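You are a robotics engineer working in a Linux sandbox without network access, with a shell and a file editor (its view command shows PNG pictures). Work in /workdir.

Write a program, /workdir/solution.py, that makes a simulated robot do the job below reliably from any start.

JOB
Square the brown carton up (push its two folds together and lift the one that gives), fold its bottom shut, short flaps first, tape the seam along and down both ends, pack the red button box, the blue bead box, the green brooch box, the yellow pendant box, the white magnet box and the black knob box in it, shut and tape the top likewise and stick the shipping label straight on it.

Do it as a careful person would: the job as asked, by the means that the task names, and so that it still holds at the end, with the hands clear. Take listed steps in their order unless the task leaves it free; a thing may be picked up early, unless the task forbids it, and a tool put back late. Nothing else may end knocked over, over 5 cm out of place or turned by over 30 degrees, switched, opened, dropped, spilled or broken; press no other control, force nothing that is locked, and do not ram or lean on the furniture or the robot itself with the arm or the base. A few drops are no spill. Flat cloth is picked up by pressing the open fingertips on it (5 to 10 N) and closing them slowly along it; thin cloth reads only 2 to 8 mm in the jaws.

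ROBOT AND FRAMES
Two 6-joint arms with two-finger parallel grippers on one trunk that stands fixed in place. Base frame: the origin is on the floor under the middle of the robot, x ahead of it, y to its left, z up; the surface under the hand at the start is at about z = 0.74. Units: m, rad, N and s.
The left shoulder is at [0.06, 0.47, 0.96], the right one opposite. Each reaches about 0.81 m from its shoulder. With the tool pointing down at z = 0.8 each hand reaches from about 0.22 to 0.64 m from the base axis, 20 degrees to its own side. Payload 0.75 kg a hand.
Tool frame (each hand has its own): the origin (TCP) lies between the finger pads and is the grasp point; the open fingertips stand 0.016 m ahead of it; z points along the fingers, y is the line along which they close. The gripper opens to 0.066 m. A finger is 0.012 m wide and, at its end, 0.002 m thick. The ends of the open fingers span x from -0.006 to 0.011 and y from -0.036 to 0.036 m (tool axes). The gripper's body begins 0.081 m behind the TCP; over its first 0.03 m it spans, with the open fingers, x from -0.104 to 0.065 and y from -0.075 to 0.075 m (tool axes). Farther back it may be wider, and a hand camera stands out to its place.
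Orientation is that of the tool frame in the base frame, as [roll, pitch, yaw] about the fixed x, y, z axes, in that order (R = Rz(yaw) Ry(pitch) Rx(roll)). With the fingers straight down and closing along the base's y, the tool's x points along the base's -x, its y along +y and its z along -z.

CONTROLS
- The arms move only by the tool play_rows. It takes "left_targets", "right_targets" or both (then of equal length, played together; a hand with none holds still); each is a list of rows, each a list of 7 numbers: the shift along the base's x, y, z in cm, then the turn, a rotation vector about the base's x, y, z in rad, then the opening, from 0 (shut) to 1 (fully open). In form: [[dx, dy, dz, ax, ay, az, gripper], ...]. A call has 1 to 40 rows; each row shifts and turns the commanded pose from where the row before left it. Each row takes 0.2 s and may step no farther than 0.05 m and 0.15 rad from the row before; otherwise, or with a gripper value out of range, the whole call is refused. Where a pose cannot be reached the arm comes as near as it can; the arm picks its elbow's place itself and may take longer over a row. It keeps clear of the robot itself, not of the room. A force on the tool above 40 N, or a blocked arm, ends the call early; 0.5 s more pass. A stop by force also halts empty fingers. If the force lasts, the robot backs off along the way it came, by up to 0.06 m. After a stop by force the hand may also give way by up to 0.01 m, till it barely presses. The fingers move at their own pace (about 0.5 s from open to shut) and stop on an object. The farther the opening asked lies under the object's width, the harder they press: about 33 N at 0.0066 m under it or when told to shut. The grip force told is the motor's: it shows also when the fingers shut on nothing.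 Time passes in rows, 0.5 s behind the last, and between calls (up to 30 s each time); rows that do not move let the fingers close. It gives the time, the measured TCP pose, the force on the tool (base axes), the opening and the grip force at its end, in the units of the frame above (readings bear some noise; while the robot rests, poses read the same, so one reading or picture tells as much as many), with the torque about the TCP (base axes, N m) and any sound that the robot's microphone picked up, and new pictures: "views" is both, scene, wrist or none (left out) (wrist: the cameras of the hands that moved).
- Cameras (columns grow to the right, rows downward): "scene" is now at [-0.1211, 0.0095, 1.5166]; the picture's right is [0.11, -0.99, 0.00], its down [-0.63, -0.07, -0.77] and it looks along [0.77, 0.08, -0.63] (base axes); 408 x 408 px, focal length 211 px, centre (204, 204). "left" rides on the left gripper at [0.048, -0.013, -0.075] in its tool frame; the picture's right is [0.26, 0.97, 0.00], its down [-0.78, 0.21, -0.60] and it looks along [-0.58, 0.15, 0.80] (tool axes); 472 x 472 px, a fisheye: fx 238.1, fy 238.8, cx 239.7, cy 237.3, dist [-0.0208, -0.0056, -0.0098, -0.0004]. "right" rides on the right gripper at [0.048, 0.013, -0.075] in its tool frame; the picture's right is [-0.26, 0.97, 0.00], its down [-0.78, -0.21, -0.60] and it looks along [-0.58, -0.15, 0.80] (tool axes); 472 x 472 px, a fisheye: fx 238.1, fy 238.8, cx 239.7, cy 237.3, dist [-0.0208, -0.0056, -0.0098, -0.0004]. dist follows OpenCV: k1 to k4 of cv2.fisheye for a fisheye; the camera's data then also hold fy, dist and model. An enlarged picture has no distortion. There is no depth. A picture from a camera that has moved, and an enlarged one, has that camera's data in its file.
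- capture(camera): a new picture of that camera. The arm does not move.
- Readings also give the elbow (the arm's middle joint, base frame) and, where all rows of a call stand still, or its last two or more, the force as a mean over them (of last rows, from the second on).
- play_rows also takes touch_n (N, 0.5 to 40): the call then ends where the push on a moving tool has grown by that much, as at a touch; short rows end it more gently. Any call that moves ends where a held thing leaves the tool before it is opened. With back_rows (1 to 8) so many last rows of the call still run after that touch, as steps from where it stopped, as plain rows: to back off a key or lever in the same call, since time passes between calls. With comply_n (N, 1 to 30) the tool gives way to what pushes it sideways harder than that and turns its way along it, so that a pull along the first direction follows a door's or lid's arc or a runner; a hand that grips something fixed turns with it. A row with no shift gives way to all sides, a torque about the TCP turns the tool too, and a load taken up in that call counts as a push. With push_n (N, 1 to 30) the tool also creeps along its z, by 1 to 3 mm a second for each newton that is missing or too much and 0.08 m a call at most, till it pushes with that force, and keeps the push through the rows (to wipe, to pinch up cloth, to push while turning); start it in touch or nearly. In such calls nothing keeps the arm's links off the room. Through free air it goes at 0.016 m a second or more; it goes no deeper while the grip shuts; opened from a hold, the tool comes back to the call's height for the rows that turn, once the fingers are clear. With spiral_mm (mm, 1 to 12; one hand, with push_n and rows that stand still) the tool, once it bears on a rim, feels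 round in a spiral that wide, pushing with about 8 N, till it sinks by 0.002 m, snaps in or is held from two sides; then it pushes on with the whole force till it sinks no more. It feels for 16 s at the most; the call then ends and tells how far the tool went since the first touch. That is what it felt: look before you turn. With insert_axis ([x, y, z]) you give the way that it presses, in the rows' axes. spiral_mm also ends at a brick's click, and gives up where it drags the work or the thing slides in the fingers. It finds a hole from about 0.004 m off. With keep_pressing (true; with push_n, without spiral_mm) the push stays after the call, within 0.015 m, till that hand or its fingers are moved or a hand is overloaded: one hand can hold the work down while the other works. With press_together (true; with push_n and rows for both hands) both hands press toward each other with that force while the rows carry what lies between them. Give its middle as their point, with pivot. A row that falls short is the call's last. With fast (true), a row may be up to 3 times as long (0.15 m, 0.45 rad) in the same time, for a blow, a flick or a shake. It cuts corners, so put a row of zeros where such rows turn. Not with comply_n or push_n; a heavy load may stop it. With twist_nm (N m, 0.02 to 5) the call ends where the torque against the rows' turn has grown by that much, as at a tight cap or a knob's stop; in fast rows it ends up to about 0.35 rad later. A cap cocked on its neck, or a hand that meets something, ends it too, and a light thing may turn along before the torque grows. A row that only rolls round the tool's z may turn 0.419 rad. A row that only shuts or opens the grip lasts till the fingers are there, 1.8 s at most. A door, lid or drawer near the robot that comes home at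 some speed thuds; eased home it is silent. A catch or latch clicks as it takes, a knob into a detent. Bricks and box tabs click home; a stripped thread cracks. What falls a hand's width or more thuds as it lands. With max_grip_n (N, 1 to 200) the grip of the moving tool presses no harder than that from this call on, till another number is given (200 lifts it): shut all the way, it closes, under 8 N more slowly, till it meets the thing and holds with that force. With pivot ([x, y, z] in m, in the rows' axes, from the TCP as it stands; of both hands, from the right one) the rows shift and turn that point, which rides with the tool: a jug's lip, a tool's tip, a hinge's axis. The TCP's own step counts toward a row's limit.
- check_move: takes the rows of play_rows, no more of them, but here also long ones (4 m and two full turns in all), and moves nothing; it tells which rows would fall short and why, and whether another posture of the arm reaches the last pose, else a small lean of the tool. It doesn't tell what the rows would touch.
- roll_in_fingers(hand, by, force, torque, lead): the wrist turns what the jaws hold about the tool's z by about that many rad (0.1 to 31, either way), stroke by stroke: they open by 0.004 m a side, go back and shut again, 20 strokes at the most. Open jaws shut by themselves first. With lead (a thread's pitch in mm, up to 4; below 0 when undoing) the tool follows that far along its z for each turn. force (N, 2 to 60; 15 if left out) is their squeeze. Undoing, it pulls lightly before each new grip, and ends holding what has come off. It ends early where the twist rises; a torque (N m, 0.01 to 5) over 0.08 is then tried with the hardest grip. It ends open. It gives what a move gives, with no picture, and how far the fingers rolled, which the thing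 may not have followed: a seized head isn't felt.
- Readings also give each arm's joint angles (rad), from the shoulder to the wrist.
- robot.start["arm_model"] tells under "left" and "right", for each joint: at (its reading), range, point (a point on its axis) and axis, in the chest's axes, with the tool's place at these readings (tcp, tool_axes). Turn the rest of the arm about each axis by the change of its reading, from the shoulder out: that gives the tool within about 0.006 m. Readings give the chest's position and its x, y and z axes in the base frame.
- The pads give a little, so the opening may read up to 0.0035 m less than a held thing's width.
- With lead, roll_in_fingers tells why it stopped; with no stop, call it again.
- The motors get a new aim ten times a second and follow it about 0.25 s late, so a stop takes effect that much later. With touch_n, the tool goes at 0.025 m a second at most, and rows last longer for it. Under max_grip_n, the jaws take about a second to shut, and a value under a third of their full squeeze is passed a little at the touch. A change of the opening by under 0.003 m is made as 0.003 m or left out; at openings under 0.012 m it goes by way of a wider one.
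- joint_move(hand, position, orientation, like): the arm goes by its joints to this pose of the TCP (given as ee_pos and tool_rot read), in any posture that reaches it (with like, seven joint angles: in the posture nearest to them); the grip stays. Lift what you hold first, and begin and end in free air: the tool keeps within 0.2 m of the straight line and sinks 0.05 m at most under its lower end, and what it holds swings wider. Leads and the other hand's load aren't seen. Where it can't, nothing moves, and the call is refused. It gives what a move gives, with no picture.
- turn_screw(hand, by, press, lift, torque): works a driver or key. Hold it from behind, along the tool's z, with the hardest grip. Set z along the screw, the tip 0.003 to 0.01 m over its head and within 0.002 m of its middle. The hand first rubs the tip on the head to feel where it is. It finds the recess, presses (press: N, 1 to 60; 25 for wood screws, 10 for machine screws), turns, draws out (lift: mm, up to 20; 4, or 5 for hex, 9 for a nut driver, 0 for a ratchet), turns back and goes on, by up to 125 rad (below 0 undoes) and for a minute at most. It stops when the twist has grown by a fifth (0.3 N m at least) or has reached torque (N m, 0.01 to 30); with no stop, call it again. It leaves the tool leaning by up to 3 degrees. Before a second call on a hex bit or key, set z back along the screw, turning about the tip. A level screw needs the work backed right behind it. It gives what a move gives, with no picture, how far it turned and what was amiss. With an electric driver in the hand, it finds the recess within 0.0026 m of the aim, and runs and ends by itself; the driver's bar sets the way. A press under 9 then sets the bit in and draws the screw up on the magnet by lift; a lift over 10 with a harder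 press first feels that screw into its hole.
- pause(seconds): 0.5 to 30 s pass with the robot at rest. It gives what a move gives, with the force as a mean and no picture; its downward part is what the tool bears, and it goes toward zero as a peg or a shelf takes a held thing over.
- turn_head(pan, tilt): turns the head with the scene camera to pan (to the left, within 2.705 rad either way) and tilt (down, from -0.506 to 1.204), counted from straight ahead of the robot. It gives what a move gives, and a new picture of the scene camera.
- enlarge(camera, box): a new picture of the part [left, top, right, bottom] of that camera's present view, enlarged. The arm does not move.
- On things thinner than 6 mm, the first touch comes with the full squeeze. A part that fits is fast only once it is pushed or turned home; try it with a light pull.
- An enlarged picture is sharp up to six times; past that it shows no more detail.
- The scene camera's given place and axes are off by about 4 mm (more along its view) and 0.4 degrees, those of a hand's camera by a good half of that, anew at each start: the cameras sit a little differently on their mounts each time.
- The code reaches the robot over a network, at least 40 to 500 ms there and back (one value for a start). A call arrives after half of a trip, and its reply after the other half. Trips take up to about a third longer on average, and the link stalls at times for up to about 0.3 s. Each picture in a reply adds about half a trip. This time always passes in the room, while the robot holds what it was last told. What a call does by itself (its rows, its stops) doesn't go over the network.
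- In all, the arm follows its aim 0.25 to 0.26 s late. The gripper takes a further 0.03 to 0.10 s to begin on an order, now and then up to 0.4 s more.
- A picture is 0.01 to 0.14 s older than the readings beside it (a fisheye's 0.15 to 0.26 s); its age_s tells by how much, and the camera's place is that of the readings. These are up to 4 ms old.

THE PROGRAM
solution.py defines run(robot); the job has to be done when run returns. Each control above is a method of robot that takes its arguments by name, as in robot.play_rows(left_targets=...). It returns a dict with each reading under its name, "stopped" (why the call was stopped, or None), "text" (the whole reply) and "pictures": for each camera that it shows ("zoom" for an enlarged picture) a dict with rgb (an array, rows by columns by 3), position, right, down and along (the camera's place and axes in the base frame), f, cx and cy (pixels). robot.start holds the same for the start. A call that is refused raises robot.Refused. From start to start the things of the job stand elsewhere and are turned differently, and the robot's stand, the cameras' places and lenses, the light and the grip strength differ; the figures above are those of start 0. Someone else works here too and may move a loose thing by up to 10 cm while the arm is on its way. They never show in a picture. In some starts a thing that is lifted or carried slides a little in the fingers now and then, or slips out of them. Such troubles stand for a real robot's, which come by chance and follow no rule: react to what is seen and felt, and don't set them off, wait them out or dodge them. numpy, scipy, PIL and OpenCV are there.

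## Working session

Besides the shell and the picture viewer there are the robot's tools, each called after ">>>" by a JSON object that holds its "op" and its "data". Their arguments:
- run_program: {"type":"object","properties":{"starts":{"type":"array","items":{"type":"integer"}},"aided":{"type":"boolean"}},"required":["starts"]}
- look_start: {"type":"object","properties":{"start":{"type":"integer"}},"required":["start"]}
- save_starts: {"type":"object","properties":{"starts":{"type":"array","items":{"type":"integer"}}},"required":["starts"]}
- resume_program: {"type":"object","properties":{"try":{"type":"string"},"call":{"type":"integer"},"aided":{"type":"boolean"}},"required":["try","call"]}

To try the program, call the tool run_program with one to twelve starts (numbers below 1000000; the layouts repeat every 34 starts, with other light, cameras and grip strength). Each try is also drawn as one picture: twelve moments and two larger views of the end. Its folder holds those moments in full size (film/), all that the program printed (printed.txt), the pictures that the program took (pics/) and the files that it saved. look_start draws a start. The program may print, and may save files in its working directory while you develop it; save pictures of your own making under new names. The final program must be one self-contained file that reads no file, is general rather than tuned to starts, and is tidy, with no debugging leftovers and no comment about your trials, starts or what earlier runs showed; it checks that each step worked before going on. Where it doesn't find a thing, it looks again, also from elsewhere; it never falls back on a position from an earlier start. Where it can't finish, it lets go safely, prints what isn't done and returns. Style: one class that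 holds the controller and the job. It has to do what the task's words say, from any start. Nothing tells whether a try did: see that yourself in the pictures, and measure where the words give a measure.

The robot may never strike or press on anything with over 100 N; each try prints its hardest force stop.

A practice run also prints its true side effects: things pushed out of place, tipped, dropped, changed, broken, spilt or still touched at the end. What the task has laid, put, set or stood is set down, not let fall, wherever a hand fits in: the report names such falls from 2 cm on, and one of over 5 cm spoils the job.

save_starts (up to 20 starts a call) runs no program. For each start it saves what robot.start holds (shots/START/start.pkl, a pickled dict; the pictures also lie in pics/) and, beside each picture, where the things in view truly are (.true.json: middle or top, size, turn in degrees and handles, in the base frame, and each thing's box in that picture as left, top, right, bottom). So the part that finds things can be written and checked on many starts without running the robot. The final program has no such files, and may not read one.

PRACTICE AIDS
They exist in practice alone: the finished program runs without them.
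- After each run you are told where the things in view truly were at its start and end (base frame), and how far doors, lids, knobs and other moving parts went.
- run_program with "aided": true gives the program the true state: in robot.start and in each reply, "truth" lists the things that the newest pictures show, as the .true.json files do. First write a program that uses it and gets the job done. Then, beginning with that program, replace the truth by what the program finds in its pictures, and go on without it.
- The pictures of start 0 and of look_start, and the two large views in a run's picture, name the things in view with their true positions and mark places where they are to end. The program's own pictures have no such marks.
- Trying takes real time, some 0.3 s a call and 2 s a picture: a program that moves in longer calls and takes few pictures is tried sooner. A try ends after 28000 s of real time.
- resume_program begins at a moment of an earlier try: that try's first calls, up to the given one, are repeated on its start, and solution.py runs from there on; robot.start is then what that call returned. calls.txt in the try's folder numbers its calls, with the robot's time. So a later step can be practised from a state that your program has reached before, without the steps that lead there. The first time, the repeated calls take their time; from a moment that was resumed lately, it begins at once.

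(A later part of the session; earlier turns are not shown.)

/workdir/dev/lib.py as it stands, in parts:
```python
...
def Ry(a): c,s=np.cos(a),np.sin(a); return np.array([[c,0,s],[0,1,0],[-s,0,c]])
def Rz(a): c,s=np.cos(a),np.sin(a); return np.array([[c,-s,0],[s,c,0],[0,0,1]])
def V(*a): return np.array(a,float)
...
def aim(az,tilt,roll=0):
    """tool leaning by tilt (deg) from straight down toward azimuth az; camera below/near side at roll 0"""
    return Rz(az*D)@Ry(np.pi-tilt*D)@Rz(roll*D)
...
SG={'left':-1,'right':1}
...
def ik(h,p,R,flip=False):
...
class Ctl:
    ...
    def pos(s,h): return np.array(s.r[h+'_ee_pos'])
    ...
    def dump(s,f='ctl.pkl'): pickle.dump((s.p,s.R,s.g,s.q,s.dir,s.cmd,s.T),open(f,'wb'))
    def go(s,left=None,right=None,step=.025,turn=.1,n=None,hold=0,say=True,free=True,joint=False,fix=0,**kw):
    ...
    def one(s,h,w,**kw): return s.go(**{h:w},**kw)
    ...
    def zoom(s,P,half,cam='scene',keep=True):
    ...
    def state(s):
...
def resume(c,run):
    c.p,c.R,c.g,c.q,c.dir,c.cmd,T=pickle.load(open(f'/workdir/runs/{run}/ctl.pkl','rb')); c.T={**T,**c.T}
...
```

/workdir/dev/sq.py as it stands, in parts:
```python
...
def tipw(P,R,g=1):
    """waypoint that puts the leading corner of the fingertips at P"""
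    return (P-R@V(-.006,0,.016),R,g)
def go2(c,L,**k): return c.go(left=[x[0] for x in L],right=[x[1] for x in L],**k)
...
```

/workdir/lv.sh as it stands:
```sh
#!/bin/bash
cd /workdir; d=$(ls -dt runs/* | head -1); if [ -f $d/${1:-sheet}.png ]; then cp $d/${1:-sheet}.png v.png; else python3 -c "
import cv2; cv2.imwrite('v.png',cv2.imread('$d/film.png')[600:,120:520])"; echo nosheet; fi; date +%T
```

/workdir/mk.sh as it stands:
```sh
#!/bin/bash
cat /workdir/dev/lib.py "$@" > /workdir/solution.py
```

>>> {"op": "run_program", "data": {"starts": [4], "aided": true}}

```text
start 4: the program ran to its end; ended at 27 s after 32 calls; force stops 1, the hardest at 40 N; side effects: none; picture: runs/027_start4/film.png
truly, at the start (base frame, m): red button box middle [0.395, 0.397, 0.769], turned -87.0 degrees; brown carton inside top [0.423, 0.1, 0.818], turned -90.0 degrees; blue bead box middle [0.395, 0.303, 0.769], turned -94.0 degrees; green brooch box middle [0.485, 0.397, 0.769], turned -89.0 degrees; yellow pendant box middle [0.485, 0.303, 0.769], turned -87.0 degrees; white magnet box middle [0.575, 0.397, 0.769], turned -94.0 degrees; black knob box middle [0.575, 0.303, 0.769], turned -89.0 degrees; shipping label middle [0.5, -0.407, 0.827], turned -90.0 degrees; brown carton back bottom flap middle [0.379, -0.05, 0.751], turned to 0.0 degrees (shut 90.0, open 0.0); brown carton front bottom flap middle [0.379, 0.1, 0.742], turned to 0.0 degrees (shut 90.0, open 0.0); brown carton left bottom flap middle [0.383, 0.13, 0.748], turned to 0.0 degrees (shut 90.0, open 0.0); brown carton back wall middle [0.466, -0.05, 0.751], turned to 178.0 degrees (shut 90.0, open 0.0); brown carton left wall middle [0.465, 0.13, 0.748], turned to 2.0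 degrees (shut 90.0, open 0.0); brown carton back top flap middle [0.552, -0.05, 0.751], turned to 0.0 degrees (shut 90.0, open 0.0); brown carton front top flap middle [0.552, 0.1, 0.742], turned to 0.0 degrees (shut 90.0, open 0.0); brown carton left top flap middle [0.548, 0.13, 0.748], turned to 0.0 degrees (shut 90.0, open 0.0)
truly, at the end (base frame, m): brown carton middle [0.448, 0.057, 0.742], turned -89.0 degrees; red button box middle [0.395, 0.397, 0.769], turned -87.0 degrees; brown carton inside top [0.406, 0.056, 0.818], turned -89.0 degrees; blue bead box middle [0.395, 0.303, 0.769], turned -94.0 degrees; green brooch box middle [0.485, 0.397, 0.769], turned -89.0 degrees; yellow pendant box middle [0.485, 0.303, 0.769], turned -87.0 degrees; white magnet box middle [0.575, 0.397, 0.769], turned -94.0 degrees; black knob box middle [0.575, 0.303, 0.769], turned -89.0 degrees; shipping label middle [0.5, -0.407, 0.827], turned -90.0 degrees; brown carton left wall middle [0.446, 0.143, 0.816], turned to 74.2 degrees (shut 90.0, open 0.0); brown carton left bottom flap middle [0.364, 0.142, 0.816], turned to 0.0 degrees (shut 90.0, open 0.0); brown carton left top flap middle [0.529, 0.145, 0.816], turned to 0.0 degrees (shut 90.0, open 0.0); brown carton right wall middle [0.451, -0.07, 0.815], turned to 74.2 degrees (shut 90.0, open 0.0); brown carton right bottom flap middle [0.369, -0.072, 0.815], turned to 0.6 degrees (shut 90.0, open 0.0); brown carton right top flap middle [0.533, -0.068, 0.815], turned to -0.0 degrees (shut 90.0, open 0.0); brown carton back wall middle [0.449, 0.016, 0.89], turned to 105.8 degrees (shut 90.0, open 0.0)
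truly, parts that move: brown carton back bottom flap turns from 90 (shut) to 0 (open) degrees: 0 at the start, 0 to 0 on the way, 0 at the end; brown carton front bottom flap turns from 90 (shut) to 0 (open) degrees: 0 at the start, 0 to 0 on the way, 0 at the end; brown carton left bottom flap turns from 90 (shut) to 0 (open) degrees: 0 at the start, 0 to 0 on the way, 0 at the end; brown carton back wall turns from 90 (shut) to 0 (open) degrees: 178 at the start, 45 to 178 on the way, 105.8 at the end; brown carton left wall turns from 90 (shut) to 0 (open) degrees: 2 at the start, 2 to 135 on the way, 74.2 at the end; brown carton back top flap turns from 90 (shut) to 0 (open) degrees: 0 at the start, 0 to 0 on the way, 0 at the end; brown carton front top flap turns from 90 (shut) to 0 (open) degrees: 0 at the start, 0 to 0 on the way, 0 at the end; brown carton left top flap turns from 90 (shut) to 0 (open) degrees: 0 at the start, 0 to 0 on the way, 0 at the end
lt2 bbf=0 bw=118 fbf=0 in[0.427, 0.075, 0.822] -90.0 lbf=0 ltf=0 lw=62 rbf=-0
t15 l[449 174 774] e[  2  11 -12] r1.7 F[ 8  4 -5] r[ 454 -113  894] e[ 7 -3  6] r1.2 F[8 0 5]
    C[0.463, 0.059, 0.756] yaw-89.0 tilt8 bbf=0 bw=103 fbf=0 in[0.421, 0.047, 0.832] -89.0 lbf=0 ltf=0 lw=78 rbf=1
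t16 l[441 151 799] e[  1   9 -11] r1.5 F[ 7  3 -5] r[ 448 -109  900] e[ 8 -2  7] r1.6 F[7 1 5]
    C[0.458, 0.039, 0.77] yaw-89.0 tilt16 bbf=0 bw=86 fbf=0 in[0.416, 0.017, 0.844] -89.0 lbf=0 ltf=0 lw=94 rbf=1
t18 l[442 138 825] e[  2   6 -11] r1.7 F[-2  4 -5] r[445 -91 903] e[ 5 -2  6] r1.1 F[-7 -6  2]
    C[0.457, 0.031, 0.784] yaw-89.0 tilt24 bbf=0 bw=70 fbf=0 in[0.415, 0.0, 0.854] -89.0 lbf=0 ltf=0 lw=110 rbf=1
t19 l[444 124 851] e[ 4  3 -9] r2.1 F[-1  4 -3] r[446 -71 903] e[ 6 -3  4] r1.0 F[-6 -9  3]
    C[0.458, 0.022, 0.797] yaw-89.0 tilt32 bbf=0 bw=53 fbf=0 in[0.416, -0.019, 0.862] -89.0 lbf=0 ltf=0 lw=127 rbf=1
t20 l[451 116 874] e[11 11 -8] r2.4 F[-2 13 -3] r[451 -59 903] e[ 11 -10   4] r1.2 F[-10 -19   6]
    C[0.463, 0.026, 0.81] yaw-90.0 tilt41 bw=45 in[0.421, -0.024, 0.868] -90.0 lbf=0 ltf=0 lw=135 rbf=1 rtf=-0 rw=135
t22 l[461 119 880] e[ 21  33 -20] r3.1 F[3 0 2] r[461 -55 903] e[ 21 -26   6] r2.4 F[4 3 2]
   STOP stopped in row 3 (right hand): the force on the tool passed its limit at 40 N (the readings are from after the stop); the commanded pose is now the measured one ['stops so far: 1, the hardest at 40 N', 'stopped in row 3 (right hand): the force on the tool passed its limit at 40 N (the readings are from after the stop); the commanded pose is now the measured one']
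    C[0.473, 0.033, 0.813] yaw-90.0 tilt43 bw=45 in[0.431, -0.02, 0.869] -90.0 lbf=0 ltf=0 lw=135 rbf=1 rtf=-0 rw=135
t24 l[437 126 856] e[-3  0 -3] r0.7 F[2 0 2] r[440 -75 902] e[ 0 -1  2] r0.8 F[8 4 0]
   STOP None ['stops so far: 1, the hardest at 40 N']
    C[0.456, 0.033, 0.804] yaw-88.0 tilt35 bw=57 in[0.411, -0.012, 0.865] -88.0 lbf=0 ltf=0 lw=123 rbf=1 rtf=-0 rw=123
t25 l[437 150 808] e[-3  2 -1] r0.7 F[3 1 3] r[ 439 -115  896] e[-1 -1  1] r0.8 F[ 7  4 -1]
   STOP None ['stops so far: 1, the hardest at 40 N']
    C[0.457, 0.043, 0.781] yaw-89.0 tilt21 bw=87 in[0.411, 0.016, 0.85] -89.0 lbf=0 ltf=0 lw=93 rbf=1 rtf=-0 rw=93
t27 l[434 180 801] e[-6 -1 -5] r1.5 F[ 6 -3 -5] r[ 437 -147  916] e[-3  1 -2] r0.7 F[ 7  4 -2]
   STOP None ['stops so far: 1, the hardest at 40 N']
    C[0.448, 0.057, 0.742] yaw-89.0 tilt0 bw=106 in[0.406, 0.056, 0.818] -89.0 lbf=0 ltf=0 lw=74 rbf=1 rtf=-0 rw=74
```

```bash
cd /workdir; ./lv.sh
```

```text
04:48:06
```

View /workdir/v.png

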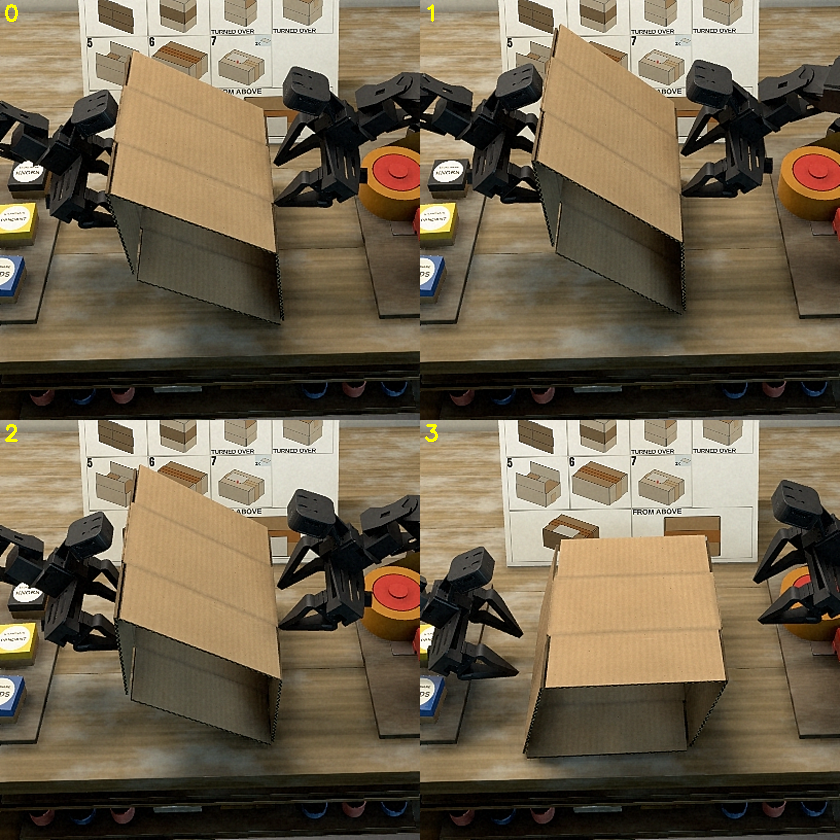

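```bash
cd /workdir
cat >> dev/sq.py <<'E'
def turn(c,M,yaw,a0,a1,M2,yaw2=None,g=.8,over=.02,half=.109,top=.9):
    """two-hand squeeze on the end walls, roll about the long axis from a0 to a1 (hand angles)"""
    yaw2=yaw if yaw2 is None else yaw2
    def at(M,yaw,a,o):
        Z=Rz(yaw*D); u=Z@V(0,1,0)
        return tipw(M+u*(half-o/2),Z@Ry(a*D)@aim(-90,45),g),tipw(M-u*(half-o/2),Z@Ry(a*D)@aim(90,45),g)
    go2(c,[at(M,yaw,a0,-.06)],fix=1,say=False); go2(c,[at(M,yaw,a0,over)],free=False,step=.008,hold=1)
    H=V(M[0],M[1],top); H2=V(M2[0],M2[1],top)
    go2(c,[at(H,yaw,a0,over)]+[at(H+(H2-H)*t,yaw+(yaw2-yaw)*t,a0+(a1-a0)*t,over) for t in(.25,.5,.75,1)],free=False,step=.015,turn=.08); c.state()
    go2(c,[at(M2,yaw2,a1,over)],free=False,step=.01); c.state()
    go2(c,[at(M2,yaw2,a1,-.06)],free=False,step=.01,say=False); c.state()
E
cat > dev/e14.py <<'E'
def main(c):
    resume(c,'027_start4'); c.state()
    turn(c,V(.448,.036,.815),0,-45,45,V(.44,.03,.858))
    c.zoom(V(.44,.03,.88),.25); c.dump(); print('calls')
    for k,t in c.T.items():
        if 'flap' in k or 'wall' in k or k in('inside','brown carton'): print(k,t.get('centre',t.get('top')),t['size'],t.get('yaw'),t.get('now'))
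E
./mk.sh dev/sq.py dev/e14.py; python3 dev/mock.py 4 027_start4; tail -3 runs/027_start4/calls.txt
```

```text
30 26.9 s play_rows
31 27.0 s capture
32 27.1 s enlargeTraceback (most recent call last):
  File "/workdir/dev/mock.py", line 26, in <module>
    with contextlib.redirect_stdout(io.StringIO()): runpy.run_path('/workdir/solution.py')['run'](r)
                                                    ~~~~~~~~~~~~~~~~~~~~~~~~~~~~~~~~~~~~~~~~~~~~~^^^
  File "/workdir/solution.py", line 161, in run
    try: main(c)
         ~~~~^^^
  File "/workdir/solution.py", line 220, in main
    turn(c,V(.448,.036,.815),0,-45,45,V(.44,.03,.858))
    ~~~~^^^^^^^^^^^^^^^^^^^^^^^^^^^^^^^^^^^^^^^^^^^^^^
  File "/workdir/solution.py", line 213, in turn
    go2(c,[at(M,yaw,a0,-.06)],fix=1,say=False); go2(c,[at(M,yaw,a0,over)],free=False,step=.008,hold=1)
    ~~~^^^^^^^^^^^^^^^^^^^^^^^^^^^^^^^^^^^^^^^
  File "/workdir/solution.py", line 175, in go2
    def go2(c,L,**k): return c.go(left=[x[0] for x in L],right=[x[1] for x in L],**k)
                             ~~~~^^^^^^^^^^^^^^^^^^^^^^^^^^^^^^^^^^^^^^^^^^^^^^^^^^^^
  File "/workdir/solution.py", line 100, in go
    assert okq(q1),(h,p+(p1-p)*t,q1)
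           ~~~^^^^
AssertionError: ('left', array([0.4419, 0.1872, 0.8147]), array([ 0.4217,  0.4852,  2.1218,  1.9335,  0.5753, -3.1336]))
```

```bash
cd /workdir; cat > /tmp/k.py <<'E'
import sys; sys.path.insert(0,'/workdir/dev')
from lib import *
np.set_printoptions(precision=2)
for h,s in(('left',1),('right',-1)):
  for yaw in(0,30):
    for a,z in((-60,.815),(-45,.815),(-30,.815),(0,.9),(30,.86),(45,.86),(60,.86)):
        Z=Rz(yaw*D);R=Z@Ry(a*D)@aim(-90*s,45); p=V(.44,.03,z)+Z@V(0,.105*s,0)-R@V(-.006,0,.016)
        print(h,yaw,a,ik(h,p,R),ik(h,p,R,True))
E
python3 /tmp/k.py
```

```text
left 0 -60 [0.62 0.59 2.24 2.86 0.91 2.05] [ 0.62  0.59  2.24 -0.29 -0.91 -1.09]
left 0 -45 [0.57 0.52 2.19 2.58 0.65 2.45] [ 0.57  0.52  2.19 -0.56 -0.65 -0.69]
left 0 -30 [0.53 0.49 2.09 2.06 0.51 3.1 ] [ 0.53  0.49  2.09 -1.08 -0.51 -0.04]
left 0 0 [ 0.44  0.39  1.76  0.99  0.87 -1.76] [ 0.44  0.39  1.76 -2.15 -0.87  1.39]
left 0 30 [ 0.37  0.69  1.46  0.96  1.29 -1.41] [ 0.37  0.69  1.46 -2.18 -1.29  1.73]
left 0 45 [ 0.35  0.82  1.3   0.99  1.5  -1.21] [ 0.35  0.82  1.3  -2.15 -1.5   1.93]
left 0 60 [ 0.34  0.95  1.14  1.07  1.69 -1.01] [ 0.34  0.95  1.14 -2.07 -1.69  2.13]
left 30 -60 [ 1.11  0.6   2.23 -2.25  1.    1.7 ] [ 1.11  0.6   2.23  0.89 -1.   -1.44]
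left 30 -45 [ 1.03  0.49  2.26 -2.33  0.74  1.86] [ 1.03  0.49  2.26  0.81 -0.74 -1.28]
left 30 -30 [ 0.93  0.41  2.26 -2.52  0.49  2.12] [ 0.93  0.41  2.26  0.62 -0.49 -1.02]
left 30 0 [ 0.71  0.15  2.15  1.22  0.25 -1.46] [ 0.71  0.15  2.15 -1.92 -0.25  1.69]
left 30 30 [ 0.51  0.37  2.06  1.47  0.73 -1.51] [ 0.51  0.37  2.06 -1.68 -0.73  1.64]
left 30 45 [ 0.44  0.47  2.    1.47  0.96 -1.39] [ 0.44  0.47  2.   -1.67 -0.96  1.75]
left 30 60 [ 0.39  0.58  1.94  1.51  1.16 -1.29] [ 0.39  0.58  1.94 -1.63 -1.16  1.86]
right 0 -60 [0.76 0.64 2.09 3.01 0.8  2.01] [ 0.76  0.64  2.09 -0.13 -0.8  -1.13]
right 0 -45 [0.71 0.57 2.04 2.73 0.55 2.42] [ 0.71  0.57  2.04 -0.41 -0.55 -0.72]
right 0 -30 [ 0.66  0.55  1.95  2.11  0.41 -3.12] [ 0.66  0.55  1.95 -1.03 -0.41  0.02]
right 0 0 [ 0.56  0.47  1.63  0.96  0.82 -1.62] [ 0.56  0.47  1.63 -2.18 -0.82  1.53]
right 0 30 [ 0.48  0.77  1.31  0.98  1.25 -1.29] [ 0.48  0.77  1.31 -2.16 -1.25  1.85]
right 0 45 [ 0.46  0.9   1.14  1.03  1.47 -1.1 ] [ 0.46  0.9   1.14 -2.11 -1.47  2.05]
right 0 60 [ 0.44  1.04  0.96  1.13  1.65 -0.89] [ 0.44  1.04  0.96 -2.01 -1.65  2.25]
right 30 -60 [0.48 0.82 1.63 1.87 0.87 2.67] [ 0.48  0.82  1.63 -1.27 -0.87 -0.48]
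right 30 -45 [ 0.48  0.8   1.53  1.52  0.81 -3.11] [ 0.48  0.8   1.53 -1.62 -0.81  0.04]
right 30 -30 [ 0.49  0.83  1.36  1.17  0.9  -2.59] [ 0.49  0.83  1.36 -1.97 -0.9   0.55]
right 30 0 [ 0.49  0.97  0.71  0.79  1.52 -1.67] [ 0.49  0.97  0.71 -2.36 -1.52  1.47]
right 30 30 None None
right 30 45 None None
right 30 60 None None
```

```bash
cd /workdir; sed -i 's/0,-45,45,V/0,-22,68,V/' dev/e14.py; ./mk.sh dev/sq.py dev/e14.py; python3 dev/mock.py 4 027_start4
```

```text
Traceback (most recent call last):
  File "/workdir/dev/mock.py", line 26, in <module>
    with contextlib.redirect_stdout(io.StringIO()): runpy.run_path('/workdir/solution.py')['run'](r)
                                                    ~~~~~~~~~~~~~~~~~~~~~~~~~~~~~~~~~~~~~~~~~~~~~^^^
  File "/workdir/solution.py", line 161, in run
    try: main(c)
         ~~~~^^^
  File "/workdir/solution.py", line 223, in main
    if 'flap' in k or 'wall' in k or k in('inside','brown carton'): print(k,t.get('centre',t.get('top')),t['size'],t.get('yaw'),t.get('now'))
                                                                                                         ~^^^^^^^^
KeyError: 'size'
```

```bash
cd /workdir; sed -i "s/t\['size'\],t.get('yaw')/t.get('size'),t.get('yaw')/" dev/e14.py; ./mk.sh dev/sq.py dev/e14.py; python3 dev/mock.py 4 027_start4
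```

```text
mock ok 13 s 12 calls
```

>>> {"op": "resume_program", "data": {"try": "027_start4", "call": 32, "aided": true}}

```text
start 4: the program ran to its end; ended at 41 s after 11 calls; force stops 1, the hardest at 40 N; side effects: tape gun is still touched; picture: runs/028_start4/film.png
truly, at the start (base frame, m): red button box middle [0.395, 0.397, 0.769], turned -87.0 degrees; brown carton inside top [0.423, 0.1, 0.818], turned -90.0 degrees; blue bead box middle [0.395, 0.303, 0.769], turned -94.0 degrees; green brooch box middle [0.485, 0.397, 0.769], turned -89.0 degrees; yellow pendant box middle [0.485, 0.303, 0.769], turned -87.0 degrees; white magnet box middle [0.575, 0.397, 0.769], turned -94.0 degrees; black knob box middle [0.575, 0.303, 0.769], turned -89.0 degrees; shipping label middle [0.5, -0.407, 0.827], turned -90.0 degrees; brown carton back bottom flap middle [0.379, -0.05, 0.751], turned to 0.0 degrees (shut 90.0, open 0.0); brown carton front bottom flap middle [0.379, 0.1, 0.742], turned to 0.0 degrees (shut 90.0, open 0.0); brown carton left bottom flap middle [0.383, 0.13, 0.748], turned to 0.0 degrees (shut 90.0, open 0.0); brown carton back wall middle [0.466, -0.05, 0.751], turned to 178.0 degrees (shut 90.0, open 0.0); brown carton left wall middle [0.465, 0.13, 0.748], turned to 2.0 degrees (shut 90.0, open 0.0); brown carton back top flap middle [0.552, -0.05, 0.751], turned to 0.0 degrees (shut 90.0, open 0.0); brown carton front top flap middle [0.552, 0.1, 0.742], turned to 0.0 degrees (shut 90.0, open 0.0); brown carton left top flap middle [0.548, 0.13, 0.748], turned to 0.0 degrees (shut 90.0, open 0.0)
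truly, at the end (base frame, m): brown carton middle [0.435, 0.098, 0.742], turned -93.0 degrees; red button box middle [0.395, 0.397, 0.769], turned -87.0 degrees; brown carton inside top [0.393, 0.101, 0.818], turned -93.0 degrees; blue bead box middle [0.395, 0.303, 0.769], turned -94.0 degrees; green brooch box middle [0.485, 0.397, 0.769], turned -89.0 degrees; yellow pendant box middle [0.485, 0.303, 0.769], turned -87.0 degrees; white magnet box middle [0.575, 0.397, 0.769], turned -94.0 degrees; black knob box middle [0.575, 0.303, 0.769], turned -89.0 degrees; shipping label middle [0.5, -0.407, 0.827], turned -90.0 degrees; brown carton left wall middle [0.439, 0.16, 0.805], turned to 53.5 degrees (shut 90.0, open 0.0); brown carton right wall middle [0.427, -0.053, 0.803], turned to 53.5 degrees (shut 90.0, open 0.0); brown carton left top flap middle [0.521, 0.155, 0.805], turned to 0.0 degrees (shut 90.0, open 0.0); brown carton right top flap middle [0.509, -0.057, 0.803], turned to -0.0 degrees (shut 90.0, open 0.0); brown carton left bottom flap middle [0.357, 0.165, 0.805], turned to 0.0 degrees (shut 90.0, open 0.0); brown carton right bottom flap middle [0.345, -0.047, 0.803], turned to 0.6 degrees (shut 90.0, open 0.0); brown carton back wall middle [0.43, 0.009, 0.866], turned to 126.5 degrees (shut 90.0, open 0.0)
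truly, parts that move: brown carton back bottom flap turns from 90 (shut) to 0 (open) degrees: 0 at the start, 0 to 0 on the way, 0 at the end; brown carton front bottom flap turns from 90 (shut) to 0 (open) degrees: 0 at the start, 0 to 2.5 on the way, 1.1 at the end; brown carton left bottom flap turns from 90 (shut) to 0 (open) degrees: 0 at the start, 0 to 0 on the way, 0 at the end; brown carton back wall turns from 90 (shut) to 0 (open) degrees: 178 at the start, 45 to 178 on the way, 126.5 at the end; brown carton left wall turns from 90 (shut) to 0 (open) degrees: 2 at the start, 2 to 135 on the way, 53.5 at the end; brown carton back top flap turns from 90 (shut) to 0 (open) degrees: 0 at the start, 0 to 0.1 on the way, 0.1 at the end; brown carton front top flap turns from 90 (shut) to 0 (open) degrees: 0 at the start, 0 to 0.5 on the way, 0.3 at the end; brown carton left top flap turns from 90 (shut) to 0 (open) degrees: 0 at the start, 0 to 0 on the way, 0 at the end
    C[0.448, 0.057, 0.742] yaw-89.0 tilt0 bw=106 in[0.406, 0.056, 0.818] -89.0 lbf=0 ltf=0 lw=74 rbf=1 rtf=-0 rw=74
t32 l[448 151 825] e[2 0 4] r1.0 F[-5  5  3] w52.9/0 r[447 -83 820] e[ 1 -5 -1] r0.2 F[-4 -6  2] w52.9/0
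   STOP None ['stops so far: 1, the hardest at 40 N']
t37 l[450 144 907] e[4 0 4] r1.6 F[-12   4   3] w52.5/0 r[450 -86 898] e[ 3 -2 -4] r1.4 F[-12  -8   2] w53.3/0
   STOP None ['stops so far: 1, the hardest at 40 N']
    C[0.438, 0.075, 0.742] yaw-89.0 tilt0 btf=0 bw=107 in[0.396, 0.075, 0.819] -89.0 ltf=0 lw=73 rbf=1 rtf=-0 rw=73
t39 l[451 146 864] e[4 1 3] r1.5 F[-9  4  4] w52.9/0 r[451 -88 861] e[ 4 -4  1] r1.5 F[-11  -7   5] w53.3/1
   STOP None ['stops so far: 1, the hardest at 40 N']
    C[0.434, 0.095, 0.742] yaw-92.0 tilt0 btf=0 bw=122 in[0.392, 0.096, 0.818] -92.0 ltf=0 lw=58 rbf=1 rtf=-0 rw=58
    C[0.435, 0.098, 0.742] yaw-93.0 tilt0 bw=127 in[0.393, 0.101, 0.818] -93.0 lbf=0 ltf=0 lw=53 rbf=1 rtf=-0 rw=53
calls
inside [0.393, 0.101, 0.818] [0.198, 0.138] -93.0 None
back bottom flap [0.371, 0.033, 0.95] None None 0.0
front bottom flap [0.371, 0.021, 0.797] None None 0.0
left bottom flap [0.357, 0.165, 0.805] None None 0.0
back wall [0.43, 0.009, 0.866] None None 126.5
left wall [0.439, 0.16, 0.805] None None 53.5
back top flap [0.518, 0.012, 0.872] None None 0.1
front top flap [0.556, 0.079, 0.745] None None 0.0
left top flap [0.521, 0.155, 0.805] None None 0.0
right bottom flap [0.345, -0.047, 0.803] None None 0.6
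brown carton [0.435, 0.098, 0.742] [0.21, 0.096, 0.004] -93.0 None
right wall [0.427, -0.053, 0.803] None None 53.5
right top flap [0.509, -0.057, 0.803] None None -0.0
```

```bash
cd /workdir; ./lv.sh
```

```text
04:50:54
```

View /workdir/v.png

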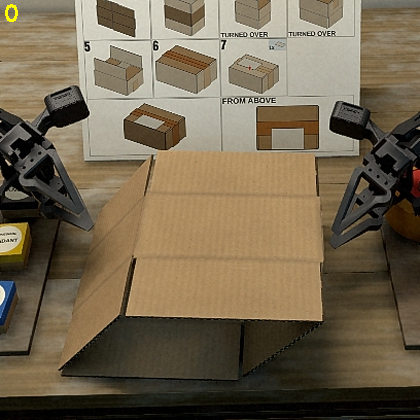

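```bash
cd /workdir; cat > /tmp/k.py <<'E'
import sys; sys.path.insert(0,'/workdir/dev')
from lib import *
np.set_printoptions(precision=2)
for lean in (30,):
 for h,s in(('left',1),('right',-1)):
  for yaw in(0,):
    for a,z in((-60,.815),(-50,.815),(-40,.815),(-30,.815),(0,.9),(30,.86),(40,.86),(50,.86)):
        Z=Rz(yaw*D);R=Z@Ry(a*D)@aim(-90*s,lean); p=V(.42,.03,z)+Z@V(0,.1*s,0)-R@V(-.006,0,.016)
        print(lean,h,yaw,a,ik(h,p,R))
E
python3 /tmp/k.py
```

```text
30 left 0 -60 [ 0.85  0.53  2.27 -2.81  0.79  1.73]
30 left 0 -50 [ 0.8   0.45  2.24 -2.89  0.54  1.84]
30 left 0 -40 [ 0.75  0.41  2.18 -3.09  0.29  2.07]
30 left 0 -30 [0.7  0.4  2.1  2.18 0.12 3.13]
30 left 0 0 [ 0.56  0.35  1.7   0.58  0.88 -1.33]
30 left 0 30 [ 0.47  0.69  1.34  0.71  1.38 -1.2 ]
30 left 0 40 [ 0.44  0.8   1.2   0.76  1.56 -1.11]
30 left 0 50 [ 0.43  0.91  1.06  0.83  1.72 -1.01]
30 right 0 -60 [ 0.96  0.59  2.09 -2.61  0.71  1.6 ]
30 right 0 -50 [ 0.92  0.53  2.06 -2.62  0.46  1.65]
30 right 0 -40 [ 0.87  0.49  2.   -2.65  0.22  1.72]
30 right 0 -30 [ 0.82  0.48  1.93  1.25  0.03 -2.14]
30 right 0 0 [ 0.67  0.45  1.53  0.53  0.89 -1.18]
30 right 0 30 [ 0.57  0.79  1.15  0.73  1.39 -1.07]
30 right 0 40 [ 0.54  0.91  0.99  0.8   1.57 -0.98]
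30 right 0 50 [ 0.52  1.04  0.81  0.88  1.73 -0.86]
```

```bash
cd /workdir; python3 - <<'E'
s=open('dev/sq.py').read()
s=s[:s.index('def turn(')]+'''def turn(c,M,yaw,a0,a1,M2,yaw2=None,g=.55,half=.109,top=.9,lean=42):
    """two-hand squeeze on the end walls, roll about the long axis from a0 to a1 (hand angles)"""
    yaw2=yaw if yaw2 is None else yaw2
    def at(M,yaw,a,o):
        Z=Rz(yaw*D); u=Z@V(0,1,0)
        return tipw(M+u*(half-o/2),Z@Ry(a*D)@aim(-90,lean),g),tipw(M-u*(half-o/2),Z@Ry(a*D)@aim(90,lean),g)
    u=Rz(yaw*D)@V(0,1,0)
    go2(c,[at(M,yaw,a0,-.04)],fix=1,say=False); over=.02
    for i in range(3):
        go2(c,[at(M,yaw,a0,over)],free=False,step=.008,hold=1)
        d=(c.pos('left')-c.p['left']-c.pos('right')+c.p['right'])@u
        if d>.015: break
        over+=.02-d
    H=V(M[0],M[1],top); H2=V(M2[0],M2[1],top)
    go2(c,[at(H,yaw,a0,over)]+[at(H+(H2-H)*t,yaw+(yaw2-yaw)*t,a0+(a1-a0)*t,over) for t in(.25,.5,.75,1)],free=False,step=.015,turn=.08); c.state()
    go2(c,[at(M2,yaw2,a1,over)],free=False,step=.01); c.state()
    go2(c,[at(M2,yaw2,a1,-.02)],free=False,step=.01,say=False); c.state()
'''
open('dev/sq.py','w').write(s)
E
cat > dev/e14.py <<'E'
def main(c):
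    resume(c,'027_start4')
    turn(c,V(.428,.036,.815),0,-22,68,V(.44,.03,.88),top=.92)
    c.zoom(V(.44,.03,.88),.25); c.dump()
E
sed -i 's/if r\[.stopped.\] or extra: print(.   STOP.,r\[.stopped.\],extra)/extra=[l[:90] for l in extra if not l.startswith("stops so far")]\n            if r["stopped"] or extra: print("   STOP",extra)/' dev/lib.py
./mk.sh dev/sq.py dev/e14.py; python3 dev/mock.py 4 027_start4
```

```text
Traceback (most recent call last):
  File "/workdir/dev/mock.py", line 26, in <module>
    with contextlib.redirect_stdout(io.StringIO()): runpy.run_path('/workdir/solution.py')['run'](r)
                                                    ~~~~~~~~~~~~~~~~~~~~~~~~~~~~~~~~~~~~~~~~~~~~~^^^
  File "/workdir/solution.py", line 162, in run
    try: main(c)
         ~~~~^^^
  File "/workdir/solution.py", line 227, in main
    turn(c,V(.428,.036,.815),0,-22,68,V(.44,.03,.88),top=.92)
    ~~~~^^^^^^^^^^^^^^^^^^^^^^^^^^^^^^^^^^^^^^^^^^^^^^^^^^^^^
  File "/workdir/solution.py", line 223, in turn
    go2(c,[at(M2,yaw2,a1,over)],free=False,step=.01); c.state()
    ~~~^^^^^^^^^^^^^^^^^^^^^^^^^^^^^^^^^^^^^^^^^^^^^
  File "/workdir/solution.py", line 176, in go2
    def go2(c,L,**k): return c.go(left=[x[0] for x in L],right=[x[1] for x in L],**k)
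                             ~~~~^^^^^^^^^^^^^^^^^^^^^^^^^^^^^^^^^^^^^^^^^^^^^^^^^^^^
  File "/workdir/solution.py", line 100, in go
    assert okq(q1),(h,p+(p1-p)*t,q1)
           ~~~^^^^
AssertionError: ('right', array([ 0.4473, -0.0554,  0.883 ]), array([ 0.491 ,  1.2302,  0.5603,  1.2195,  1.7971, -0.5684]))
```

>>> {"op": "resume_program", "data": {"try": "027_start4", "call": 32, "aided": true}}

```text
start 4: the program ran to its end; ended at 43 s after 12 calls; force stops 0; side effects: carton back is still touched; picture: runs/029_start4/film.png
truly, at the start (base frame, m): red button box middle [0.395, 0.397, 0.769], turned -87.0 degrees; brown carton inside top [0.423, 0.1, 0.818], turned -90.0 degrees; blue bead box middle [0.395, 0.303, 0.769], turned -94.0 degrees; green brooch box middle [0.485, 0.397, 0.769], turned -89.0 degrees; yellow pendant box middle [0.485, 0.303, 0.769], turned -87.0 degrees; white magnet box middle [0.575, 0.397, 0.769], turned -94.0 degrees; black knob box middle [0.575, 0.303, 0.769], turned -89.0 degrees; shipping label middle [0.5, -0.407, 0.827], turned -90.0 degrees; brown carton back bottom flap middle [0.379, -0.05, 0.751], turned to 0.0 degrees (shut 90.0, open 0.0); brown carton front bottom flap middle [0.379, 0.1, 0.742], turned to 0.0 degrees (shut 90.0, open 0.0); brown carton left bottom flap middle [0.383, 0.13, 0.748], turned to 0.0 degrees (shut 90.0, open 0.0); brown carton back wall middle [0.466, -0.05, 0.751], turned to 178.0 degrees (shut 90.0, open 0.0); brown carton left wall middle [0.465, 0.13, 0.748], turned to 2.0 degrees (shut 90.0, open 0.0); brown carton back top flap middle [0.552, -0.05, 0.751], turned to 0.0 degrees (shut 90.0, open 0.0); brown carton front top flap middle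 [0.552, 0.1, 0.742], turned to 0.0 degrees (shut 90.0, open 0.0); brown carton left top flap middle [0.548, 0.13, 0.748], turned to 0.0 degrees (shut 90.0, open 0.0)
truly, at the end (base frame, m): brown carton middle [0.454, 0.142, 0.742], turned -89.0 degrees; red button box middle [0.395, 0.397, 0.769], turned -87.0 degrees; brown carton inside top [0.412, 0.141, 0.818], turned -89.0 degrees; blue bead box middle [0.395, 0.303, 0.769], turned -94.0 degrees; green brooch box middle [0.485, 0.397, 0.769], turned -89.0 degrees; yellow pendant box middle [0.485, 0.303, 0.769], turned -87.0 degrees; white magnet box middle [0.575, 0.397, 0.769], turned -94.0 degrees; black knob box middle [0.575, 0.303, 0.769], turned -89.0 degrees; shipping label middle [0.5, -0.407, 0.827], turned -90.0 degrees; brown carton left wall middle [0.452, 0.203, 0.804], turned to 52.6 degrees (shut 90.0, open 0.0); brown carton right wall middle [0.457, -0.01, 0.802], turned to 52.6 degrees (shut 90.0, open 0.0); brown carton left top flap middle [0.535, 0.204, 0.804], turned to 0.5 degrees (shut 90.0, open 0.0); brown carton back wall middle [0.456, 0.051, 0.865], turned to 127.4 degrees (shut 90.0, open 0.0); brown carton left bottom flap middle [0.37, 0.201, 0.804], turned to -0.0 degrees (shut 90.0, open 0.0); brown carton right bottom flap middle [0.375, -0.011, 0.803], turned to 1.3 degrees (shut 90.0, open 0.0); brown carton back top flap middle [0.542, 0.053, 0.865], turned to 0.2 degrees (shut 90.0, open 0.0)
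truly, parts that move: brown carton back bottom flap turns from 90 (shut) to 0 (open) degrees: 0 at the start, 0 to 0.1 on the way, 0.1 at the end; brown carton front bottom flap turns from 90 (shut) to 0 (open) degrees: 0 at the start, 0 to 1.1 on the way, 1.1 at the end; brown carton left bottom flap turns from 90 (shut) to 0 (open) degrees: 0 at the start, 0 to 0 on the way, -0 at the end; brown carton back wall turns from 90 (shut) to 0 (open) degrees: 178 at the start, 105.8 to 178 on the way, 127.4 at the end; brown carton left wall turns from 90 (shut) to 0 (open) degrees: 2 at the start, 2 to 74.2 on the way, 52.6 at the end; brown carton back top flap turns from 90 (shut) to 0 (open) degrees: 0 at the start, 0 to 0.2 on the way, 0.2 at the end; brown carton front top flap turns from 90 (shut) to 0 (open) degrees: 0 at the start, 0 to 0 on the way, 0 at the end; brown carton left top flap turns from 90 (shut) to 0 (open) degrees: 0 at the start, 0 to 0.5 on the way, 0.5 at the end
t31 l[426 151 824] e[1 1 1] r0.4 F[-5  6  3] w35.9/0 r[424 -81 821] e[-1 -3 -1] r0.5 F[-4 -7  2] w35.9/0
t32 l[428 146 824] e[3 4 1] r0.8 F[-6  8  4] w35.9/0 r[427 -76 819] e[ 2 -6 -3] r0.9 F[ -4 -10   3] w36.3/0
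t33 l[431 145 823] e[6 8 1] r1.3 F[-6 13  6] w35.9/0 r[431 -75 818] e[  6 -10  -4] r1.7 F[ -3 -14   4] w36.3/1
t40 l[450 130 921] e[ 2 -1 -2] r1.4 F[-9  3  1] w35.9/0 r[449 -70 920] e[ 2  1 -3] r1.2 F[-13  -6   0] w36.3/0
    C[0.456, 0.114, 0.742] yaw-88.0 tilt0 bbf=0 btf=0 bw=112 in[0.414, 0.112, 0.818] -88.0 lw=68 rbf=1 rtf=-0 rw=68
t41 l[450 129 886] e[ 3 -1  3] r1.5 F[-4  1  4] w35.5/0 r[450 -71 879] e[ 3 -1 -4] r1.6 F[-12  -7   2] w36.3/0
    C[0.455, 0.134, 0.742] yaw-88.0 tilt0 bbf=0 btf=0 bw=126 in[0.413, 0.133, 0.819] -88.0 lw=54 rbf=1 rtf=-0 rw=54
    C[0.454, 0.142, 0.742] yaw-89.0 tilt0 bw=128 in[0.412, 0.141, 0.818] -89.0 lbf=-0 ltf=0 lw=52 rbf=1 rtf=-0 rw=52
```

```bash
cd /workdir; ./lv.sh
```

```text
04:52:51
```

View /workdir/v.png

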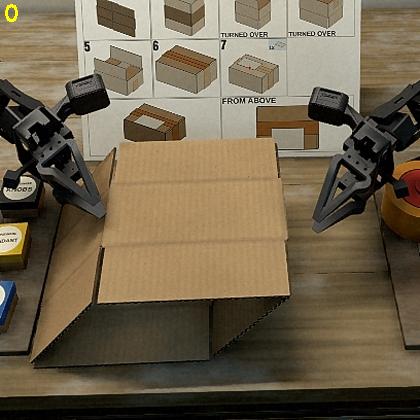

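```bash
cd /workdir
cat >> dev/sq.py <<'E'
def stand(c,h,M,F,M2,yaw2,lean=15,off=.04):
    """M tube centre lying, F centre of the upper flap; pinch it and stand the tube at M2"""
    s=SG[h]; G=F+V(-.008,-s*off,0); R0=Ry(-90*D)@aim(90*s,lean)
    c.one(h,(G-.07*R0[:,2]+V(0,0,.05),R0,.6),joint=True,say=False)
    c.one(h,(G-.05*R0[:,2],R0,.6),fix=1,say=False); c.one(h,(G,R0,.6),fix=1)
    c.one(h,(None,None,0),hold=4,free=False); c.state()
    W=[]
    for t in np.linspace(0,1,7)[1:]:
        Q=Rz(yaw2*t*D)@Ry(95*D*t); Mt=M+(M2-M)*t; Mt[2]=.74+.075*np.cos(t*np.pi/2)+.123*np.sin(t*np.pi/2)+.025*min(1,3*t)
        W.append((Mt+Q@(G-M),Q@R0,0))
    c.one(h,W,step=.015,turn=.08); c.state(); c.zoom(M2,.25)
    Q=Rz(yaw2*D)@Ry(90*D); P=V(M2[0],M2[1],.861)+Q@(G-M)
    c.one(h,(P,Q@R0,0),step=.008,free=False); c.one(h,(None,None,.6),hold=3,free=False,say=False)
    c.one(h,(P-.06*(Q@R0)[:,2],None,.6),say=False); c.state(); c.zoom(M2,.25)
E
cat > dev/e14.py <<'E'
def main(c):
    resume(c,'027_start4')
    c.go(left=(V(.4,.28,.95),aim(-60,20),1),right=(V(.33,-.17,.98),aim(60,30),1),say=False)
    stand(c,'right',V(.448,.036,.815),V(.363,.015,.89),V(.40,.02,.863),0)
    c.dump()
    for k,t in c.T.items():
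        if 'flap' in k or 'wall' in k or k in('inside','brown carton'): print(k,t.get('centre',t.get('top')),t.get('yaw'),t.get('now'))
E
./mk.sh dev/sq.py dev/e14.py; python3 dev/mock.py 4 027_start4
```

```text
Traceback (most recent call last):
  File "/workdir/dev/mock.py", line 26, in <module>
    with contextlib.redirect_stdout(io.StringIO()): runpy.run_path('/workdir/solution.py')['run'](r)
                                                    ~~~~~~~~~~~~~~~~~~~~~~~~~~~~~~~~~~~~~~~~~~~~~^^^
  File "/workdir/solution.py", line 162, in run
    try: main(c)
         ~~~~^^^
  File "/workdir/solution.py", line 242, in main
    stand(c,'right',V(.448,.036,.815),V(.363,.015,.89),V(.40,.02,.863),0)
    ~~~~~^^^^^^^^^^^^^^^^^^^^^^^^^^^^^^^^^^^^^^^^^^^^^^^^^^^^^^^^^^^^^^^^
  File "/workdir/solution.py", line 235, in stand
    c.one(h,W,step=.015,turn=.08); c.state(); c.zoom(M2,.25)
    ~~~~~^^^^^^^^^^^^^^^^^^^^^^^^
  File "/workdir/solution.py", line 127, in one
    def one(s,h,w,**kw): return s.go(**{h:w},**kw)
                                ~~~~^^^^^^^^^^^^^^
  File "/workdir/solution.py", line 100, in go
    assert okq(q1),(h,p+(p1-p)*t,q1)
           ~~~^^^^
AssertionError: ('right', array([ 0.4782, -0.0403,  0.9827]), None)
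```

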